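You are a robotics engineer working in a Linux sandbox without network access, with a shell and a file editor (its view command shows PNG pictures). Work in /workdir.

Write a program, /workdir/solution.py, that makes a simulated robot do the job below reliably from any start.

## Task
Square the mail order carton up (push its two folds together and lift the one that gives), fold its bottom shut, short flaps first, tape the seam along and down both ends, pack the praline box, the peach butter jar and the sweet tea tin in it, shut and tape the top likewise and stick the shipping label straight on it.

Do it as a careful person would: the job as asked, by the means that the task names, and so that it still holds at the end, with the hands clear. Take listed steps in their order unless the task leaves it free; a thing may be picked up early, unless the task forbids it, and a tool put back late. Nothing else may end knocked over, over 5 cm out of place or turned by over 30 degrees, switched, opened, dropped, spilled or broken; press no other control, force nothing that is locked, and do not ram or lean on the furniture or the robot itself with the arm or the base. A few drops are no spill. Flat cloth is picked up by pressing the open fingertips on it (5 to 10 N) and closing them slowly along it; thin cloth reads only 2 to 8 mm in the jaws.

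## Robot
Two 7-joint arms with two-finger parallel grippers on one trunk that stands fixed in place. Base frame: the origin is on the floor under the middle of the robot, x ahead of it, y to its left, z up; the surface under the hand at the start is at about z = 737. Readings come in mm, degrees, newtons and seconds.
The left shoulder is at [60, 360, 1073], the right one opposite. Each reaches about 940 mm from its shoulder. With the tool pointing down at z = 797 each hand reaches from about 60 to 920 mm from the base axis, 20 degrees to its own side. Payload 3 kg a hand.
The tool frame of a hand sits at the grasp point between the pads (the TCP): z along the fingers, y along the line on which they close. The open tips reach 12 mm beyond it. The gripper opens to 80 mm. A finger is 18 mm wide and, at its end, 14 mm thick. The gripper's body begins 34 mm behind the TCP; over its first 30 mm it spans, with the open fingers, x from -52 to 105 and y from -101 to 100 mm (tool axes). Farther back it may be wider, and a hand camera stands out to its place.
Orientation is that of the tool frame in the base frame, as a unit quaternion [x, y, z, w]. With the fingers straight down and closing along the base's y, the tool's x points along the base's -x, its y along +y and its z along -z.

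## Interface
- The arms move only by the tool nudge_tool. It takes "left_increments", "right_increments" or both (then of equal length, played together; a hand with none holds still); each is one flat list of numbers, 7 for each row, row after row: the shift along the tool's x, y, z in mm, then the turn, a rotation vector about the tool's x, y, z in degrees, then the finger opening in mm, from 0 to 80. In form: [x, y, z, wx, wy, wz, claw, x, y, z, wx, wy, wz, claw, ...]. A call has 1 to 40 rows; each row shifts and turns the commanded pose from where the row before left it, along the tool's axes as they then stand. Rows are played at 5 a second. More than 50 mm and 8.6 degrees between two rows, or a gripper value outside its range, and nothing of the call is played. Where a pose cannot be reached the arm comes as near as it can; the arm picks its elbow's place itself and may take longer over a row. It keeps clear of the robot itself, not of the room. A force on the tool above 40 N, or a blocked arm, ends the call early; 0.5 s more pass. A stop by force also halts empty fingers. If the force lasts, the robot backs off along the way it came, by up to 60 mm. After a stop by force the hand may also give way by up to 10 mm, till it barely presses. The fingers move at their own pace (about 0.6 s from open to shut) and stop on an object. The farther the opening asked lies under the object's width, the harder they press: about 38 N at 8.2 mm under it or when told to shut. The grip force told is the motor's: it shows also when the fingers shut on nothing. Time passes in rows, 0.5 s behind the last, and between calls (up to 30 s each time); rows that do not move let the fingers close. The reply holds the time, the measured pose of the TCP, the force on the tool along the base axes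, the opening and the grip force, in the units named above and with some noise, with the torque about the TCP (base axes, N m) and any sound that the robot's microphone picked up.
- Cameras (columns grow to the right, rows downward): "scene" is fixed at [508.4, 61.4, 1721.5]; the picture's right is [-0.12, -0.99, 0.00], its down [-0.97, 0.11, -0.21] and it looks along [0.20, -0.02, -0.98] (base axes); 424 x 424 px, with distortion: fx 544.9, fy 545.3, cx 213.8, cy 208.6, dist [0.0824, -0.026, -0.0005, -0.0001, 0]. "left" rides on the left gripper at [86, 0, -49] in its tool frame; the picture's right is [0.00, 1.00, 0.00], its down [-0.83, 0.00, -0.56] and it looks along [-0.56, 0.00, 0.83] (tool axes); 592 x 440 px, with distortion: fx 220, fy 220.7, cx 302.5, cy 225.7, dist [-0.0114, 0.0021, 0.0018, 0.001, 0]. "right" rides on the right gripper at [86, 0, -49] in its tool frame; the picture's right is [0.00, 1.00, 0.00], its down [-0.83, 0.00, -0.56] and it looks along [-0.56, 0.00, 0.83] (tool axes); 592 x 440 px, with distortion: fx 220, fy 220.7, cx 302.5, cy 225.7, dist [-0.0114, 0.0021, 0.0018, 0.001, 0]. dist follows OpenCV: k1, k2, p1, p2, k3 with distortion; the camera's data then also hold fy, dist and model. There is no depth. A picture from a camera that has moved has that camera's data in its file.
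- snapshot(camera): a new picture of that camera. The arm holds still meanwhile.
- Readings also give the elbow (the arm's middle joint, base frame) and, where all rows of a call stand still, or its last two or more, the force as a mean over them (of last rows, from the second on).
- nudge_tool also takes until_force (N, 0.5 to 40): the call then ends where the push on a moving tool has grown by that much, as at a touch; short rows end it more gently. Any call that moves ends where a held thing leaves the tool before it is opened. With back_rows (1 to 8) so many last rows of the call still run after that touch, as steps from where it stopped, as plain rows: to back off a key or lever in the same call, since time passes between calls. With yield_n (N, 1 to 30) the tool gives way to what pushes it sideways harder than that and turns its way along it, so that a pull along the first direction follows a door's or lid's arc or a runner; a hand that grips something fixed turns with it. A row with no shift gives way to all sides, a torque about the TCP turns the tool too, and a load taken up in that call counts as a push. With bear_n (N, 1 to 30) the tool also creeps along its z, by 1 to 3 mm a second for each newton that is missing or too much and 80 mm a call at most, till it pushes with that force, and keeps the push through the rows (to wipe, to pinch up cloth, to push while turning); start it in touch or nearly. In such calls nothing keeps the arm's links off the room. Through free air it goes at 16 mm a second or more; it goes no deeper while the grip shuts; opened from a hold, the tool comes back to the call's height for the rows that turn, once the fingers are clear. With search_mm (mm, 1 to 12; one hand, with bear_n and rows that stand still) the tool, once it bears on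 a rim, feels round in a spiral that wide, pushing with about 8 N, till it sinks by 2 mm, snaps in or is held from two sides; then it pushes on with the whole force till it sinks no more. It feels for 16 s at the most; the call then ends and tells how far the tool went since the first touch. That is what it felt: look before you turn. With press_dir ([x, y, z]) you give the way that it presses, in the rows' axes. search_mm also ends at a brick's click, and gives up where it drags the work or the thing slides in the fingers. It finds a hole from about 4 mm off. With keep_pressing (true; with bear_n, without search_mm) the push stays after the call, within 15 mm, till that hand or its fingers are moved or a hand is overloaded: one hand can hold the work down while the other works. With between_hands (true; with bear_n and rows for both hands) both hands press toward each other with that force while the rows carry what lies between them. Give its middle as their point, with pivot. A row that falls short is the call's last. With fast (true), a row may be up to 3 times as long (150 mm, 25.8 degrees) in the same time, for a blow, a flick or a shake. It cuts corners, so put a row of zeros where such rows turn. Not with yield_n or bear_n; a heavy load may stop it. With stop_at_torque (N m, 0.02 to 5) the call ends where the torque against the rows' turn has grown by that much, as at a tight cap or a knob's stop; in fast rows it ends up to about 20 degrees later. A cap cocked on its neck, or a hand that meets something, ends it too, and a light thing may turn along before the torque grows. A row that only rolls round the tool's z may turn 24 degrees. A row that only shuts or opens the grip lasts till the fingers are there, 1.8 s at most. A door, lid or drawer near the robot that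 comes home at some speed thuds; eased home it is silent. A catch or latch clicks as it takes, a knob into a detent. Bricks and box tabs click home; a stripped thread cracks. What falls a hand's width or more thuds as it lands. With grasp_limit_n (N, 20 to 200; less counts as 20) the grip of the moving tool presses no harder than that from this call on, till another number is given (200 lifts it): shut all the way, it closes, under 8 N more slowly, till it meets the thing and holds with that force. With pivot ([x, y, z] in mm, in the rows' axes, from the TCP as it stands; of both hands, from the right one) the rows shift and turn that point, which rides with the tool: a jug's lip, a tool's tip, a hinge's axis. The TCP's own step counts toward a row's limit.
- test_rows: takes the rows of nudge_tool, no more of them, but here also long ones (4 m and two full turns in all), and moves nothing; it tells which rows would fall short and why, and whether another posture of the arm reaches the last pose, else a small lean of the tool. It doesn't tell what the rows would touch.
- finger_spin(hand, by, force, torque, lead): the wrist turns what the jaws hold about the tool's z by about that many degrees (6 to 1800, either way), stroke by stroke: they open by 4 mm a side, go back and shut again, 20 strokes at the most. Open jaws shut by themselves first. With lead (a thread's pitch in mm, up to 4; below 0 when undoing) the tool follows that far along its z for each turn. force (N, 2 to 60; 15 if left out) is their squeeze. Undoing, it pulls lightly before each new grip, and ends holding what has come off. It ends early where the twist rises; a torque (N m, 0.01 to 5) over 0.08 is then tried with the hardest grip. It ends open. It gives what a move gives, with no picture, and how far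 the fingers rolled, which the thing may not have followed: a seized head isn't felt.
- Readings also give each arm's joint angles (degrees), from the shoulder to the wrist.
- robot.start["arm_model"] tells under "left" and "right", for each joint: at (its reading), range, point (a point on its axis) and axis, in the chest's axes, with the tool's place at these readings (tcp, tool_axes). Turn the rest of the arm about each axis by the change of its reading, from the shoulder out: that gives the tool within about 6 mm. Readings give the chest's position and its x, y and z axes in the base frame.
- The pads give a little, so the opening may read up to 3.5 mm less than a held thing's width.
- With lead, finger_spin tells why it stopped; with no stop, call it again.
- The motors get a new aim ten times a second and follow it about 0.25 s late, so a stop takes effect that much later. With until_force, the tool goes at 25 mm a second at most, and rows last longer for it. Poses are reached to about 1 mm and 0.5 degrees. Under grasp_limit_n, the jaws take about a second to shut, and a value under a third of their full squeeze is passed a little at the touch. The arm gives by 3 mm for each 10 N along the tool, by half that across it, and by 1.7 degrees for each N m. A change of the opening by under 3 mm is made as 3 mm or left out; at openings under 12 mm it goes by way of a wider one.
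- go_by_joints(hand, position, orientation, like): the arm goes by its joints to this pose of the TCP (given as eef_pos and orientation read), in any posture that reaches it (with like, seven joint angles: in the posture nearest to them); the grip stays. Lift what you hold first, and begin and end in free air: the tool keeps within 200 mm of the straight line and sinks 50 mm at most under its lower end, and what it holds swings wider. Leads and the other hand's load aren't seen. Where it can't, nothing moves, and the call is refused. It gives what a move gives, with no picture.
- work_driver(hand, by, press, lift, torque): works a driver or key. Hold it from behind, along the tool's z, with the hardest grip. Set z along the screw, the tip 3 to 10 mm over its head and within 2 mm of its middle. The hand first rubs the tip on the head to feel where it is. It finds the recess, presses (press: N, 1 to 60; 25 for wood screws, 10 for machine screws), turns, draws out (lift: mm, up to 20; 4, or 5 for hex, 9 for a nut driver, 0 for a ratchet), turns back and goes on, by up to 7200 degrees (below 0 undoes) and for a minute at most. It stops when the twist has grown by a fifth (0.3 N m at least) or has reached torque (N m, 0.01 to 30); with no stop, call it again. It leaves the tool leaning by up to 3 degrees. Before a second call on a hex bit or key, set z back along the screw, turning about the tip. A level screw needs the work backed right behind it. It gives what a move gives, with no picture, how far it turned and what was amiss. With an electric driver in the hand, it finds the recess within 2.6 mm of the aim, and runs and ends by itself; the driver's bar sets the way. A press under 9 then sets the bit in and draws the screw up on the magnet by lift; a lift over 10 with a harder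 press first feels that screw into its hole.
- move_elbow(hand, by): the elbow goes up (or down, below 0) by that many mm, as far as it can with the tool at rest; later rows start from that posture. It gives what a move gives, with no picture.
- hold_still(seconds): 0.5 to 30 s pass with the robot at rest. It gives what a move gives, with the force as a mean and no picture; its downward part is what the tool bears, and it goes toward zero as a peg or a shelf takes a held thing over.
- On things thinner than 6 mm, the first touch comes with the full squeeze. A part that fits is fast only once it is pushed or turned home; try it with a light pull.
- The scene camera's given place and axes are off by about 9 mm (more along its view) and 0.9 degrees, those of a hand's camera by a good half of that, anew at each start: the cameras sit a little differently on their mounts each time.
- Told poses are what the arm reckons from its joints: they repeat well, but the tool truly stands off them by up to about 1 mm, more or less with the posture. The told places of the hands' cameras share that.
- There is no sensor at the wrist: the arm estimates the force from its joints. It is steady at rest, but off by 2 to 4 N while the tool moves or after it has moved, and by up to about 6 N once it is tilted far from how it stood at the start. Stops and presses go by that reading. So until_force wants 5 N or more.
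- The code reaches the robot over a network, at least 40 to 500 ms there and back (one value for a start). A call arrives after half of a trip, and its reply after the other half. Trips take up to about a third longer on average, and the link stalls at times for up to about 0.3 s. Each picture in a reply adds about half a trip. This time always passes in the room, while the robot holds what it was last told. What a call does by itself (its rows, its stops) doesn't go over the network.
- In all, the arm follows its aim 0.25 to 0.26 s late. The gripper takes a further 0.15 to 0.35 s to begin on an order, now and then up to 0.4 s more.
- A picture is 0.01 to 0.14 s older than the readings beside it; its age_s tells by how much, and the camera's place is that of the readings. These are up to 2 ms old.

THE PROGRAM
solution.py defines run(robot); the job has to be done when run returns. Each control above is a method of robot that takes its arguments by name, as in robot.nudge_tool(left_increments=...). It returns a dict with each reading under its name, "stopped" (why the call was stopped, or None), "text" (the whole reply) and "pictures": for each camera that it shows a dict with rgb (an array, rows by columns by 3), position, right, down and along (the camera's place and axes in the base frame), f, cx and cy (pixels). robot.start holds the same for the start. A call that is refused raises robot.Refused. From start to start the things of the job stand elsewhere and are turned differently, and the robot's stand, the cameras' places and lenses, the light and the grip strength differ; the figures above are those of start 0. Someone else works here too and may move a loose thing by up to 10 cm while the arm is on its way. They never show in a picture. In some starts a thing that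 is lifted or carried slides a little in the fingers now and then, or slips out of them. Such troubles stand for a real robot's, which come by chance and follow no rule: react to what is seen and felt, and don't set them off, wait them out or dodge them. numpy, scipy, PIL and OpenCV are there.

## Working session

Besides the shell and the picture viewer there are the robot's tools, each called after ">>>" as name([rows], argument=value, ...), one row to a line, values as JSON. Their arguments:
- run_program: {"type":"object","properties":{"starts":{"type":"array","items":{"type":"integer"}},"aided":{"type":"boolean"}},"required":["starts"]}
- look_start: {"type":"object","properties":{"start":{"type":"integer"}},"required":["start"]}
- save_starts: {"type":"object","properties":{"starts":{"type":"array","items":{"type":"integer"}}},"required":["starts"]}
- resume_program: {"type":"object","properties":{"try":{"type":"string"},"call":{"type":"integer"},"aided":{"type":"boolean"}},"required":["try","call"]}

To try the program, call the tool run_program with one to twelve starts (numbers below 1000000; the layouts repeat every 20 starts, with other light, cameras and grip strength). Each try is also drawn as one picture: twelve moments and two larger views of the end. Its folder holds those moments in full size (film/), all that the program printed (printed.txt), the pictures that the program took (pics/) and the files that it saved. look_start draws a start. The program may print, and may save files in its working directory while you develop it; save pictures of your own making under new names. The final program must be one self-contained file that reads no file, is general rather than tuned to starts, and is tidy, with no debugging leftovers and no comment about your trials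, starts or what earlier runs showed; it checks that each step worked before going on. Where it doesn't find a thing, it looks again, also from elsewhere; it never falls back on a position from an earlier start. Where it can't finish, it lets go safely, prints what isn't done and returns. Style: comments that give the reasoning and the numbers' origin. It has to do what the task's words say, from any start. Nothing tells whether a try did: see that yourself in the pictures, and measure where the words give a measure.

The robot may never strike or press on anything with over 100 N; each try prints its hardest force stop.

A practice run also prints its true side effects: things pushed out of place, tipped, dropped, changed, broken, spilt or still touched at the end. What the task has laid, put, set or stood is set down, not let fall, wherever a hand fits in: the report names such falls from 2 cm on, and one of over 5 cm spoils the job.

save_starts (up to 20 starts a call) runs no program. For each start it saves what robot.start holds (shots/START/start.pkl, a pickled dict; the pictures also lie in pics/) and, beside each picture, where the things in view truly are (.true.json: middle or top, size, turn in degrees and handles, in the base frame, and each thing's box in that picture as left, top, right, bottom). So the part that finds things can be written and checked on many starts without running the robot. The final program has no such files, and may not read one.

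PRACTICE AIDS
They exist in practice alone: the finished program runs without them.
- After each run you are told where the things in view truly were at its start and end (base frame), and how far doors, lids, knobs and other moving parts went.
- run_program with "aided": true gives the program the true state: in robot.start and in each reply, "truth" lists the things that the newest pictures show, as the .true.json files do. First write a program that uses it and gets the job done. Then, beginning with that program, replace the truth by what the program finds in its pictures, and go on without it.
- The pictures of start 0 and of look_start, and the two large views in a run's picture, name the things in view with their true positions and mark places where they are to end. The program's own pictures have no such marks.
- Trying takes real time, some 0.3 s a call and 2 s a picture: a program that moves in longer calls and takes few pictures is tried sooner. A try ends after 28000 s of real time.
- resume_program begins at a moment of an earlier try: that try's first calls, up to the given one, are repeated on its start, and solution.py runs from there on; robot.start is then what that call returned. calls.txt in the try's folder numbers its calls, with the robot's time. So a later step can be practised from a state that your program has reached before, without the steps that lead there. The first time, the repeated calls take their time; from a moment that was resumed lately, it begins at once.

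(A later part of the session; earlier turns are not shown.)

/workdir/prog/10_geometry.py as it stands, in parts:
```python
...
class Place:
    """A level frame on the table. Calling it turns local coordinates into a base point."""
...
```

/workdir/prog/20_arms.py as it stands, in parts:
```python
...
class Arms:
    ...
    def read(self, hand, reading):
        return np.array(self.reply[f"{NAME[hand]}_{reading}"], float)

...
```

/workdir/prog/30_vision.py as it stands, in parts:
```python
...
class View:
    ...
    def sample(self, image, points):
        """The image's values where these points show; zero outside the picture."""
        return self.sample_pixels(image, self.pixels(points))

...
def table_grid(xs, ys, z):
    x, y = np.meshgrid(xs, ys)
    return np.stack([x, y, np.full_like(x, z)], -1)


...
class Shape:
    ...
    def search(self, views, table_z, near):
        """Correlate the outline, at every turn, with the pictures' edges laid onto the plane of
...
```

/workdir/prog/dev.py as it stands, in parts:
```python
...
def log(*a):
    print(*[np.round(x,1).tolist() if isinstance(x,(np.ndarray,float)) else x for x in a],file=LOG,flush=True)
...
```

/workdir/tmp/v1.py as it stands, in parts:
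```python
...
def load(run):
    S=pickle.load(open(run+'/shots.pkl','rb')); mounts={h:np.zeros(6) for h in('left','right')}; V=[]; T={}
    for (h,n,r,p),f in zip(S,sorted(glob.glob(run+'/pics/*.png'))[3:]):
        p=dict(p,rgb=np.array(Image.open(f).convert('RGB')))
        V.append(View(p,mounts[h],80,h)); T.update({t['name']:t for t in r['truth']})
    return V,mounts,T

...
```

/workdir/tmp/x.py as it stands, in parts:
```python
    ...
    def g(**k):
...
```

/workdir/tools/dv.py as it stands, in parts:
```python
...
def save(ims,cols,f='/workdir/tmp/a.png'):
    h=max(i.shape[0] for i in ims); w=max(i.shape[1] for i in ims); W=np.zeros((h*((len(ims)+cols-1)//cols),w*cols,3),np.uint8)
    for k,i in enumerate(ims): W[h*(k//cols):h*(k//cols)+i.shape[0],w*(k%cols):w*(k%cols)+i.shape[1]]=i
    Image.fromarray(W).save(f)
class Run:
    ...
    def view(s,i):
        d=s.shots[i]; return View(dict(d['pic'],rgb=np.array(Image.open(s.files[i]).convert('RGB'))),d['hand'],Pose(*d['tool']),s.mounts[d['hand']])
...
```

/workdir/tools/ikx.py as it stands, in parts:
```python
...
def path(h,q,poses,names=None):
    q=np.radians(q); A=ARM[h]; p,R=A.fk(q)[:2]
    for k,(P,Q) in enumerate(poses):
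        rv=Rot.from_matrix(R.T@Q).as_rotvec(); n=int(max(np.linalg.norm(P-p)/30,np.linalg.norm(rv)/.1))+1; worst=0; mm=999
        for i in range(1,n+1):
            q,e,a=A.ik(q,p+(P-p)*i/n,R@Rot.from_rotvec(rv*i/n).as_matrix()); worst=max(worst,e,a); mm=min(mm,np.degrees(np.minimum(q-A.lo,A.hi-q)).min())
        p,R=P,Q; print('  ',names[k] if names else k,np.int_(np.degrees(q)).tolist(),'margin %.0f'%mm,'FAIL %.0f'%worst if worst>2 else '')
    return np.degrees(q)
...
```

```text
truly, at the start (base frame, mm): mail order carton middle [658.0, -44.0, 743.0], turned -80.0 degrees; praline box middle [661.0, 230.0, 762.0], turned 129.0 degrees; mail order carton inside top [614.0, -52.0, 815.0], turned -80.0 degrees; peach butter jar middle [564.0, -373.0, 775.0], turned -75.0 degrees; sweet tea tin middle [656.0, 125.0, 775.0], turned 102.0 degrees; shipping label middle [800.0, 129.0, 817.0], turned -52.0 degrees; mail order carton back bottom flap middle [598.0, -197.0, 752.0], turned to 0.0 degrees (shut 90.0, open 0.0); mail order carton right bottom flap middle [607.0, -226.0, 746.0], turned to -0.0 degrees (shut 90.0, open 0.0); mail order carton front bottom flap middle [573.0, -60.0, 743.0], turned to 0.0 degrees (shut 90.0, open 0.0); mail order carton back wall middle [683.0, -182.0, 752.0], turned to 178.0 degrees (shut 90.0, open 0.0); mail order carton right wall middle [688.0, -212.0, 746.0], turned to 2.0 degrees (shut 90.0, open 0.0); mail order carton left bottom flap middle [571.0, -29.0, 750.0], turned to 0.0 degrees (shut 90.0, open 0.0); mail order carton left wall middle [653.0, -15.0, 750.0], turned to 2.0 degrees (shut 90.0, open 0.0); mail order carton back top flap middle [768.0, -167.0, 752.0], turned to 0.0 degrees (shut 90.0, open 0.0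); mail order carton right top flap middle [769.0, -197.0, 746.0], turned to -0.0 degrees (shut 90.0, open 0.0); label feeder middle [825.0, 149.0, 779.0], turned -52.0 degrees
truly, at the end (base frame, mm): mail order carton middle [591.0, -112.0, 863.0], turned 0.0 degrees; praline box middle [662.0, 253.0, 762.0], turned 129.0 degrees; mail order carton inside top [591.0, -40.0, 908.0], turned 0.0 degrees; peach butter jar middle [648.0, -392.0, 775.0], turned -74.0 degrees; shipping label middle [800.0, 129.0, 817.0], turned -52.0 degrees; mail order carton back bottom flap middle [592.0, 4.0, 936.0], turned to 51.7 degrees (shut 90.0, open 0.0); mail order carton right bottom flap middle [658.0, -41.0, 912.0], turned to 87.0 degrees (shut 90.0, open 0.0); mail order carton back wall middle [592.0, 32.0, 863.0], turned to 90.2 degrees (shut 90.0, open 0.0); mail order carton front bottom flap middle [591.0, -84.0, 936.0], turned to 51.8 degrees (shut 90.0, open 0.0); mail order carton left bottom flap middle [525.0, -40.0, 912.0], turned to 87.0 degrees (shut 90.0, open 0.0); mail order carton back top flap middle [592.0, 31.0, 777.0], turned to 1.3 degrees (shut 90.0, open 0.0); mail order carton left wall middle [490.0, -39.0, 863.0], turned to 89.8 degrees (shut 90.0, open 0.0); label feeder middle [825.0, 149.0, 779.0], turned -52.0 degrees; mail order carton front top flap middle [591.0, -112.0, 777.0], turned to 0.5 degrees (shut 90.0, open 0.0); mail order carton left top flap middle [490.0, -39.0, 781.0], turned to 0.4 degrees (shut 90.0, open 0.0); red tape gun middle [945.0, -52.0, 820.0], turned -159.0 degrees
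truly, parts that move: mail order carton back bottom flap turns from 90 (shut) to 0 (open) degrees: 0 at the start, -1.5 to 90.3 on the way, 51.7 at the end; mail order carton right bottom flap turns from 90 (shut) to 0 (open) degrees: -0 at the start, -0 to 99.3 on the way, 87 at the end; mail order carton front bottom flap turns from 90 (shut) to 0 (open) degrees: 0 at the start, -1.5 to 90.3 on the way, 51.8 at the end; mail order carton back wall turns from 90 (shut) to 0 (open) degrees: 178 at the start, 47.3 to 178 on the way, 90.2 at the end; mail order carton right wall turns from 90 (shut) to 0 (open) degrees: 2 at the start, 2 to 132.8 on the way, 89.8 at the end; mail order carton left bottom flap turns from 90 (shut) to 0 (open) degrees: 0 at the start, 0 to 102.1 on the way, 87 at the end; mail order carton left wall turns from 90 (shut) to 0 (open) degrees: 2 at the start, 2 to 132.7 on the way, 89.8 at the end; mail order carton back top flap turns from 90 (shut) to 0 (open) degrees: 0 at the start, 0 to 3.4 on the way, 1.3 at the end
Trying to tape the bottom: it has slipped out of the right hand.

start 210: the program ran to its end; ended at 437 s after 237 calls; force stops 0; side effects: none; picture: runs/072_start210/film.png
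truly, at the start (base frame, mm): mail order carton middle [674.0, -92.0, 750.0], turned -72.0 degrees; praline box middle [744.0, 168.0, 768.0], turned 96.0 degrees; mail order carton inside top [632.0, -106.0, 822.0], turned -72.0 degrees; peach butter jar middle [615.0, -374.0, 781.0], turned -83.0 degrees; sweet tea tin middle [658.0, 138.0, 782.0], turned -104.0 degrees; shipping label middle [845.0, 151.0, 823.0], turned -103.0 degrees; mail order carton back bottom flap middle [636.0, -252.0, 759.0], turned to 0.0 degrees (shut 90.0, open 0.0); mail order carton front bottom flap middle [592.0, -119.0, 750.0], turned to 0.0 degrees (shut 90.0, open 0.0); mail order carton left bottom flap middle [586.0, -89.0, 756.0], turned to 0.0 degrees (shut 90.0, open 0.0); mail order carton left wall middle [665.0, -63.0, 756.0], turned to 2.0 degrees (shut 90.0, open 0.0); mail order carton back wall middle [718.0, -225.0, 759.0], turned to 178.0 degrees (shut 90.0, open 0.0); mail order carton left top flap middle [743.0, -38.0, 756.0], turned to 0.0 degrees (shut 90.0, open 0.0); mail order carton front top flap middle [756.0, -65.0, 750.0], turned to 0.0 degrees (shut 90.0, open 0.0)
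truly, at the end (base frame, mm): mail order carton middle [598.0, -127.0, 870.0], turned -10.0 degrees; praline box middle [751.0, 241.0, 768.0], turned 66.0 degrees; mail order carton inside top [611.0, -56.0, 914.0], turned -10.0 degrees; sweet tea tin middle [656.0, 205.0, 782.0], turned -103.0 degrees; shipping label middle [845.0, 151.0, 823.0], turned -103.0 degrees; mail order carton back bottom flap middle [619.0, -13.0, 943.0], turned to 51.7 degrees (shut 90.0, open 0.0); mail order carton right bottom flap middle [676.0, -68.0, 918.0], turned to 87.0 degrees (shut 90.0, open 0.0); mail order carton back wall middle [624.0, 14.0, 870.0], turned to 90.3 degrees (shut 90.0, open 0.0); mail order carton front bottom flap middle [603.0, -99.0, 943.0], turned to 51.8 degrees (shut 90.0, open 0.0); mail order carton left bottom flap middle [546.0, -44.0, 918.0], turned to 87.0 degrees (shut 90.0, open 0.0); mail order carton left wall middle [511.0, -38.0, 870.0], turned to 89.7 degrees (shut 90.0, open 0.0); mail order carton back top flap middle [624.0, 14.0, 783.0], turned to 1.4 degrees (shut 90.0, open 0.0); mail order carton right top flap middle [710.0, -75.0, 787.0], turned to 1.0 degrees (shut 90.0, open 0.0); label feeder middle [875.0, 144.0, 786.0], turned -103.0 degrees; mail order carton front top flap middle [598.0, -127.0, 783.0], turned to 0.2 degrees (shut 90.0, open 0.0); mail order carton left top flap middle [511.0, -38.0, 787.0], turned to 0.3 degrees (shut 90.0, open 0.0)
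truly, parts that move: mail order carton back bottom flap turns from 90 (shut) to 0 (open) degrees: 0 at the start, -1.5 to 90.3 on the way, 51.7 at the end; mail order carton front bottom flap turns from 90 (shut) to 0 (open) degrees: 0 at the start, -1.1 to 90.3 on the way, 51.8 at the end; mail order carton left bottom flap turns from 90 (shut) to 0 (open) degrees: 0 at the start, 0 to 101.6 on the way, 87 at the end; mail order carton left wall turns from 90 (shut) to 0 (open) degrees: 2 at the start, 2 to 133.5 on the way, 89.7 at the end; mail order carton back wall turns from 90 (shut) to 0 (open) degrees: 178 at the start, 46.5 to 178 on the way, 90.3 at the end; mail order carton left top flap turns from 90 (shut) to 0 (open) degrees: 0 at the start, 0 to 0.3 on the way, 0.3 at the end; mail order carton front top flap turns from 90 (shut) to 0 (open) degrees: 0 at the start, -0.8 to 1.4 on the way, 0.2 at the end; mail order carton back top flap turns from 90 (shut) to 0 (open) degrees: 0 at the start, 0 to 3.4 on the way, 1.4 at the end
Trying to tape the bottom: it has slipped out of the right hand.

start 211: the program ran to its end; ended at 963 s after 478 calls; force stops 0; side effects: none; picture: runs/072_start211/film.png
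truly, at the start (base frame, mm): mail order carton middle [681.0, 27.0, 745.0], turned -93.0 degrees; praline box middle [756.0, 266.0, 764.0], turned 66.0 degrees; mail order carton inside top [636.0, 30.0, 817.0], turned -93.0 degrees; peach butter jar middle [665.0, -250.0, 777.0], turned -52.0 degrees; sweet tea tin middle [643.0, 231.0, 777.0], turned 11.0 degrees; shipping label middle [870.0, 201.0, 819.0], turned -121.0 degrees; mail order carton back bottom flap middle [586.0, -107.0, 754.0], turned to 0.0 degrees (shut 90.0, open 0.0); mail order carton back wall middle [673.0, -112.0, 754.0], turned to 178.0 degrees (shut 90.0, open 0.0); mail order carton front bottom flap middle [595.0, 32.0, 745.0], turned to 0.0 degrees (shut 90.0, open 0.0); mail order carton back top flap middle [759.0, -117.0, 754.0], turned to 0.0 degrees (shut 90.0, open 0.0); mail order carton left bottom flap middle [600.0, 62.0, 752.0], turned to 0.0 degrees (shut 90.0, open 0.0); mail order carton left wall middle [683.0, 57.0, 752.0], turned to 2.0 degrees (shut 90.0, open 0.0); mail order carton front top flap middle [767.0, 22.0, 745.0], turned to 0.0 degrees (shut 90.0, open 0.0); mail order carton left top flap middle [765.0, 52.0, 752.0], turned to 0.0 degrees (shut 90.0, open 0.0); red tape gun middle [760.0, -377.0, 773.0], turned 7.0 degrees; label feeder middle [897.0, 185.0, 781.0], turned -121.0 degrees
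truly, at the end (base frame, mm): mail order carton middle [662.0, -86.0, 796.0], turned 176.0 degrees; shipping label middle [870.0, 201.0, 819.0], turned -121.0 degrees; mail order carton back top flap middle [671.0, 34.0, 873.0], turned to 41.8 degrees (shut 90.0, open 0.0); mail order carton left top flap middle [734.0, -19.0, 845.0], turned to 85.8 degrees (shut 90.0, open 0.0); mail order carton front top flap middle [664.0, -62.0, 873.0], turned to 41.5 degrees (shut 90.0, open 0.0); mail order carton right top flap middle [602.0, -9.0, 845.0], turned to 85.9 degrees (shut 90.0, open 0.0); mail order carton back wall middle [673.0, 57.0, 796.0], turned to 90.1 degrees (shut 90.0, open 0.0); mail order carton right wall middle [566.0, -7.0, 796.0], turned to 89.9 degrees (shut 90.0, open 0.0); label feeder middle [897.0, 185.0, 781.0], turned -121.0 degrees; mail order carton front bottom flap middle [665.0, -50.0, 745.0], turned to 90.0 degrees (shut 90.0, open 0.0); red tape gun middle [737.0, -430.0, 773.0], turned 24.0 degrees
truly, parts that move: mail order carton back bottom flap turns from 90 (shut) to 0 (open) degrees: 0 at the start, -2 to 90.3 on the way, 90 at the end; mail order carton back wall turns from 90 (shut) to 0 (open) degrees: 178 at the start, 45.2 to 178 on the way, 90.1 at the end; mail order carton front bottom flap turns from 90 (shut) to 0 (open) degrees: 0 at the start, -0.3 to 90.3 on the way, 90 at the end; mail order carton back top flap turns from 90 (shut) to 0 (open) degrees: 0 at the start, -115.7 to 90.3 on the way, 41.8 at the end; mail order carton left bottom flap turns from 90 (shut) to 0 (open) degrees: 0 at the start, 0 to 98.9 on the way, 89.7 at the end; mail order carton left wall turns from 90 (shut) to 0 (open) degrees: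 2 at the start, 2 to 134.8 on the way, 89.9 at the end; mail order carton front top flap turns from 90 (shut) to 0 (open) degrees: 0 at the start, -115 to 90.3 on the way, 41.5 at the end; mail order carton left top flap turns from 90 (shut) to 0 (open) degrees: 0 at the start, -9.4 to 99.9 on the way, 85.8 at the end
Trying to tape the top: it has slipped out of the right hand.

start 212: the program ran to its end; ended at 1161 s after 679 calls; force stops 0; side effects: none; picture: runs/072_start212/film.png
truly, at the start (base frame, mm): mail order carton middle [716.0, -35.0, 733.0], turned -86.0 degrees; praline box middle [690.0, 268.0, 751.0], turned 178.0 degrees; mail order carton inside top [671.0, -38.0, 805.0], turned -86.0 degrees; peach butter jar middle [651.0, -360.0, 764.0], turned -76.0 degrees; sweet tea tin middle [652.0, 172.0, 765.0], turned -172.0 degrees; shipping label middle [812.0, 177.0, 806.0], turned -86.0 degrees; mail order carton back bottom flap middle [638.0, -180.0, 742.0], turned to 0.0 degrees (shut 90.0, open 0.0); mail order carton back wall middle [725.0, -174.0, 742.0], turned to 178.0 degrees (shut 90.0, open 0.0); mail order carton front bottom flap middle [629.0, -40.0, 733.0], turned to 0.0 degrees (shut 90.0, open 0.0); mail order carton left bottom flap middle [631.0, -10.0, 739.0], turned to 0.0 degrees (shut 90.0, open 0.0); mail order carton back top flap middle [811.0, -169.0, 742.0], turned to 0.0 degrees (shut 90.0, open 0.0); mail order carton left wall middle [714.0, -5.0, 739.0], turned to 2.0 degrees (shut 90.0, open 0.0); mail order carton front top flap middle [802.0, -29.0, 733.0], turned to 0.0 degrees (shut 90.0, open 0.0); mail order carton left top flap middle [796.0, 1.0, 739.0], turned to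 0.0 degrees (shut 90.0, open 0.0); red tape gun middle [794.0, -417.0, 760.0], turned 14.0 degrees; label feeder middle [843.0, 179.0, 769.0], turned -86.0 degrees
truly, at the end (base frame, mm): mail order carton middle [660.0, -101.0, 784.0], turned -176.0 degrees; praline box middle [684.0, -30.0, 758.0], turned 3.0 degrees; mail order carton inside top [656.0, -29.0, 739.0], turned -176.0 degrees; peach butter jar middle [601.0, -66.0, 772.0], turned 106.0 degrees; sweet tea tin middle [573.0, 303.0, 757.0], turned -148.0 degrees; shipping label middle [812.0, 177.0, 806.0], turned -86.0 degrees; mail order carton back top flap middle [649.0, 75.0, 850.0], turned to -64.8 degrees (shut 90.0, open 0.0); mail order carton front top flap middle [662.0, -133.0, 849.0], turned to -65.3 degrees (shut 90.0, open 0.0); mail order carton right top flap middle [525.0, -37.0, 852.0], turned to -53.9 degrees (shut 90.0, open 0.0); mail order carton back wall middle [651.0, 43.0, 784.0], turned to 90.4 degrees (shut 90.0, open 0.0); mail order carton left top flap middle [756.0, -23.0, 866.0], turned to 1.2 degrees (shut 90.0, open 0.0); mail order carton right wall middle [554.0, -35.0, 784.0], turned to 89.6 degrees (shut 90.0, open 0.0); mail order carton back bottom flap middle [653.0, 7.0, 733.0], turned to 90.1 degrees (shut 90.0, open 0.0); mail order carton front bottom flap middle [658.0, -65.0, 733.0], turned to 90.1 degrees (shut 90.0, open 0.0); mail order carton right bottom flap middle [589.0, -33.0, 737.0], turned to 89.8 degrees (shut 90.0, open 0.0); mail order carton left wall middle [757.0, -23.0, 784.0], turned to 89.6 degrees (shut 90.0, open 0.0)
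truly, parts that move: mail order carton back bottom flap turns from 90 (shut) to 0 (open) degrees: 0 at the start, -2 to 90.3 on the way, 90.1 at the end; mail order carton back wall turns from 90 (shut) to 0 (open) degrees: 178 at the start, 45.5 to 178 on the way, 90.4 at the end; mail order carton front bottom flap turns from 90 (shut) to 0 (open) degrees: 0 at the start, -1.5 to 90.3 on the way, 90.1 at the end; mail order carton left bottom flap turns from 90 (shut) to 0 (open) degrees: 0 at the start, 0 to 99.9 on the way, 89.8 at the end; mail order carton back top flap turns from 90 (shut) to 0 (open) degrees: 0 at the start, -113.4 to 7.8 on the way, -64.8 at the end; mail order carton left wall turns from 90 (shut) to 0 (open) degrees: 2 at the start, 2 to 134.5 on the way, 89.6 at the end; mail order carton front top flap turns from 90 (shut) to 0 (open) degrees: 0 at the start, -114.3 to 2.2 on the way, -65.3 at the end; mail order carton left top flap turns from 90 (shut) to 0 (open) degrees: 0 at the start, -1 to 2.5 on the way, 1.2 at the end
Trying to pack the goods: it has slipped out of the left hand.
Trying to pack the goods: the sweet tea tin cannot be gripped.
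Trying to pack the goods: the sweet tea tin cannot be gripped.
Trying to pack the goods: the sweet tea tin cannot be gripped.
```

```bash
cd /workdir && for s in 200 201 204 205 206 207 208 209 210 211; do echo -n "$s "; grep -h "== DROP\|== GUN" runs/072_start$s/log.txt | tr '\n' ' ' | sed 's/\.0//g'; grep -c "VIEW.*centre" runs/072_start$s/log.txt; done; grep -h -B3 "TROUBLE.*slipped" runs/072_start21[12]/log.txt | cut -c1-130; grep -h "stopped': 'stopped.*left the tool" runs/072_start21[12]/log.txt | grep "take_gun\|pack_good\|lay_tape\|put_down\|travel" | sed 's/.*{/{/' | cut -c1-260; grep '!!' runs/072_start212/log.txt | tail -4
```

```text
200 == DROP 11 == GUN {'centre': [729, -427, 774], 'yaw': 96, 'tilt': 176} spot [663.4, -22.9, 747.1] home [754.4, -391.7, 747.1] 3
201 == DROP 17 == GUN {'centre': [751, -380, 776], 'yaw': 16, 'tilt': 0} spot [654.5, -51, 747.9] home [746.5, -443.6, 747.7] 3
204 == DROP 23 == GUN {'centre': [744, -412, 791], 'yaw': 9, 'tilt': 0} spot [628.4, -22.4, 733.1] home [744.2, -412.3, 733.1] 0
205 == DROP 29 == GUN {'centre': [767, -81, 776], 'yaw': -85, 'tilt': 176} spot [633.3, 14.2, 748.6] home [729.2, -346.4, 748.6] 3
206 == DROP 35 == GUN {'centre': [887, -403, 770], 'yaw': 153, 'tilt': 176} spot [624.6, -59.5, 744] home [772.6, -471.4, 744] 2
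207 == DROP 41 == GUN {'centre': [777, -240, 765], 'yaw': 17, 'tilt': 0} spot [634.9, 35.1, 736.5] home [780.4, -238.4, 736.5] 3
208 == DROP 47 == GUN {'centre': [931, -57, 808], 'yaw': 173, 'tilt': 90} spot [632.6, -34.5, 731.3] home [713.8, -439.4, 731.3] 2
209 == DROP 54 == GUN {'centre': [945, -52, 820], 'yaw': -159, 'tilt': 90} spot [613.8, -47.6, 742.1] home [778.2, -469.4, 742.1] 1
210 == DROP 60 == GUN {'centre': [987, 43, 777], 'yaw': -160, 'tilt': 0} spot [635.4, -63.9, 747.7] home [699.9, -489.2, 747.7] 0
211 == GUN {'centre': [737, -430, 773], 'yaw': 24, 'tilt': 0} spot [658.3, -16.4, 744.4] home [764.5, -376.1, 744.4] 2
#445 take:1241 nu t914 l[1,-1,9]F[0,1,20]w51 r[-1,0,0]F[0,-2,-1]w22 w90 b[? 90 90 90] t[90 90 90 90] in[671,-15,751] y175 
#446 take_gun:1777 nu t916 l[1,-1,9]F[0,1,20]w51 r[0,0,0]F[-1,-3,-5]w22 w90 b[? 90 90 90] t[90 90 90 90] in[671,-15,751] y175 
#447 take_gun:1779 nu t918 l[0,-1,13]F[2,1,5]w52 r[-94,-352,-192]F[0,-2,-1]w0 w90 b[? 90 90 90] t[89 89 86 85] in[671,-15,751] y17
== TROUBLE Trouble('it has slipped out of the right hand') ['tape:1744', 'take_gun:1779', 'move:330', 'call:297']
--
#360 take:1240 nu t725 l[0,0,0]F[-2,0,0]w62 r[0,0,0]F[1,0,-1]w80 w? b[90 90 ? 90] t[1 -54 -65 -65] in[656,-29,739] y-176 
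#361 take:1241 nu t727 l[0,0,0]F[-2,0,0]w51 r[0,0,0]F[1,0,-1]w80 w? b[90 90 ? 90] t[1 -54 -65 -65] in[656,-29,739] y-176 
#362 pack_good:1943 nu t730 l[-15,189,-6]F[0,-1,-2]w36 r[0,-1,-1]F[0,1,0]w80 w90 b[? 90 ? 90] t[1 -54 -65 -65] in[656,-29,739] y-1
== TROUBLE Trouble('it has slipped out of the left hand') ['pack:1958', 'pack_good:1943', 'move:330', 'call:297']
{'stopped': 'stopped in row 6 (right hand): the held thing left the tool; the commanded pose is now the measured one'}
{'stopped': 'stopped in row 12 (left hand): the held thing left the tool; the commanded pose is now the measured one', 'heard': 'thud'}
!! 317 put_down:1253 praline box in hand [-2.5, 0.3, 3.7] tilt 27
!! 343 put_down:1259 peach butter jar moved [-4.0, 0.0, -1.0] tilt 0
```

```bash
cd /workdir && export OMP_NUM_THREADS=1 && python - <<'E'
import glob,re,pickle,os,numpy as np
for d in sorted(glob.glob('runs/0[5-7]*')):
    if not os.path.exists(d+'/log.txt'): continue
    L=open(d+'/log.txt').read()
    if 'STAGE 0 ' not in L or 'STAGE 8 ' not in L: continue
    try: H=pickle.load(open(d+'/dev.pkl','rb'))['hist']
    except Exception: continue
    ev=[]
    for i,(n,w,nm,r) in enumerate(H):
        st=str(r.get('stopped'))
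        if 'left the tool' in st and re.match('take|pack|set_as|put_|travel|lay_|peel|stick',w):
            h='left' if '(left' in st else 'right'; pw=H[i-1][3].get(h+'_grip_width',H[i-2][3].get(h+'_grip_width')); 
            j=max(k for k in range(i) if H[k][1].startswith('take:')); g=H[j][3]
            ev.append(f"{w.split(':')[0]} row{re.search(r'\d+',st)[0]} w{pw:.0f} F{g[h+'_grip_force']:.0f} dz{r[h+'_eef_pos'][2]-g[h+'_eef_pos'][2]:.0f}")
    F=[r['right_grip_force'] for n,w,nm,r in H if w.startswith('take_gun') and 15<r.get('right_grip_width',0)<25]
    if ev: print('\n',d[5:],'gunF',round(np.median(F)) if F else None,ev,end=' ')
    else: print(d.split('start')[1],round(np.median(F)) if F else None,end='; ')
E
```

```text
60 None; 61 None; 62 None; 66 None; 70 None; 71 None; 73 None; 78 None; 
 057_start79 gunF None ['pack_good row7 w51 F17 dz86'] 83 None; 84 None; 88 None; 
 059_start89 gunF None ['pack_good row8 w51 F17 dz90'] 
 059_start92 gunF None ['lay_tape row6 w41 F35 dz342'] 94 None; 95 None; 
 059_start96 gunF None ['set_aside row4 w51 F20 dz73', 'lay_tape row5 w41 F25 dz339'] 97 None; 83 40; 87 44; 89 42; 
 060_start92 gunF 35 ['pack_good row9 w49 F20 dz126'] 
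 060_start96 gunF 25 ['set_aside row5 w51 F20 dz87'] 97 41; 101 30; 87 44; 89 42; 92 35; 96 25; 98 30; 100 27; 102 24; 105 31; 106 36; 110 22; 111 27; 
 062_start113 gunF 41 ['lay_tape row11 w22 F41 dz290'] 115 29; 118 22; 119 40; 
 065_start113 gunF 41 ['put_down row5 w22 F41 dz207'] 120 39; 121 23; 122 22; 123 43; 124 26; 125 36; 126 23; 127 36; 128 42; 129 42; 130 30; 127 36; 131 24; 132 24; 133 28; 134 31; 135 43; 136 26; 137 24; 138 32; 139 43; 140 39; 141 28; 200 36; 201 30; 202 34; 204 31; 205 24; 206 26; 207 28; 208 42; 209 38; 210 21; 
 072_start211 gunF 40 ['take_gun row6 w22 F40 dz117'] 
 072_start212 gunF 37 ['pack_good row12 w51 F19 dz161'] 
```

```bash
cd /workdir && export OMP_NUM_THREADS=1 && grep -h "VIEW" runs/072_start200/log.txt | cut -c1-330 | head -2; awk '/TROUBLE/{f=1} f&&/FIT tin/' runs/072_start212/log.txt | head -7 | cut -c1-110; cat > tmp/g.py <<'E'
exec(open('/workdir/tools/dv.py').read())
ims=[]
for name in ('072_start200','072_start205'):
    r=Run(name); n=len(r.shots)
    for i in range(n-8,n):
        t=r.shots[i]['truth'].get('red tape gun')
        if not t or len(ims)>=4 or (name[-1]=='0' and len(ims)>=2): continue
        v=r.view(i); z=r.stages[8][2]['z']; P=Place([*t['centre'][:2],z],t['yaw'])
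        g=table_grid(np.arange(-175,175,.5),np.arange(90,-90,-.5),54)@P.R.T+P.origin
        im=np.ascontiguousarray(v.sample(v.rgb,g))
        for x in range(-150,151,50):
            for y in (-50,0,50): cv2.drawMarker(im,(int((x+175)*2),int((90-y)*2)),(0,0,255),0,7)
        ims.append(im)
save(ims,2)
E
python tmp/g.py
```

```text
  VIEW 42 {'name': 'red tape gun', 'centre': [729.0, -427.0, 774.0], 'size': [307.0, 125.0, 58.0], 'yaw': 96.0, 'tilt': 176, 'foot_top_z': [734.0, 815.0], 'handles': [[721.0, -522.0, 768.0]]}
  VIEW 44 {'name': 'red tape gun', 'centre': [729.0, -427.0, 774.0], 'size': [307.0, 125.0, 58.0], 'yaw': 96.0, 'tilt': 176, 'foot_top_z': [734.0, 815.0], 'handles': [[721.0, -522.0, 768.0]]}
  FIT tin [71, 72] [571.6, 301.9, 732.8] 31.6 s0.39 err[1.8, 0.2] 0.4 tilt89 0.1s
  FIT tin [73] [580.0, 301.1, 732.8] 32.3 s0.40 err[-4.9, 5.3] -0.3 tilt89 0.1s
  FIT tin [74] [580.6, 304.8, 732.8] 32.0 s0.37 err[-7.4, 2.5] 0.0 tilt89 0.1s
  FIT tin [75] [582.9, 302.8, 732.8] 32.4 s0.36 err[-8.3, 5.4] -0.4 tilt89 0.1s
  FIT tin [76] [582.7, 303.1, 732.8] 31.5 s0.30 err[-8.3, 5.0] 0.5 tilt89 0.1s
  FIT tin [77] [581.8, 304.6, 732.8] 32.6 s0.33 err[-8.3, 3.3] -0.6 tilt89 0.1s
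  FIT tin [78] [580.4, 301.3, 732.8] 31.8 s0.39 err[-5.4, 5.4] 0.2 tilt89 0.1s
```

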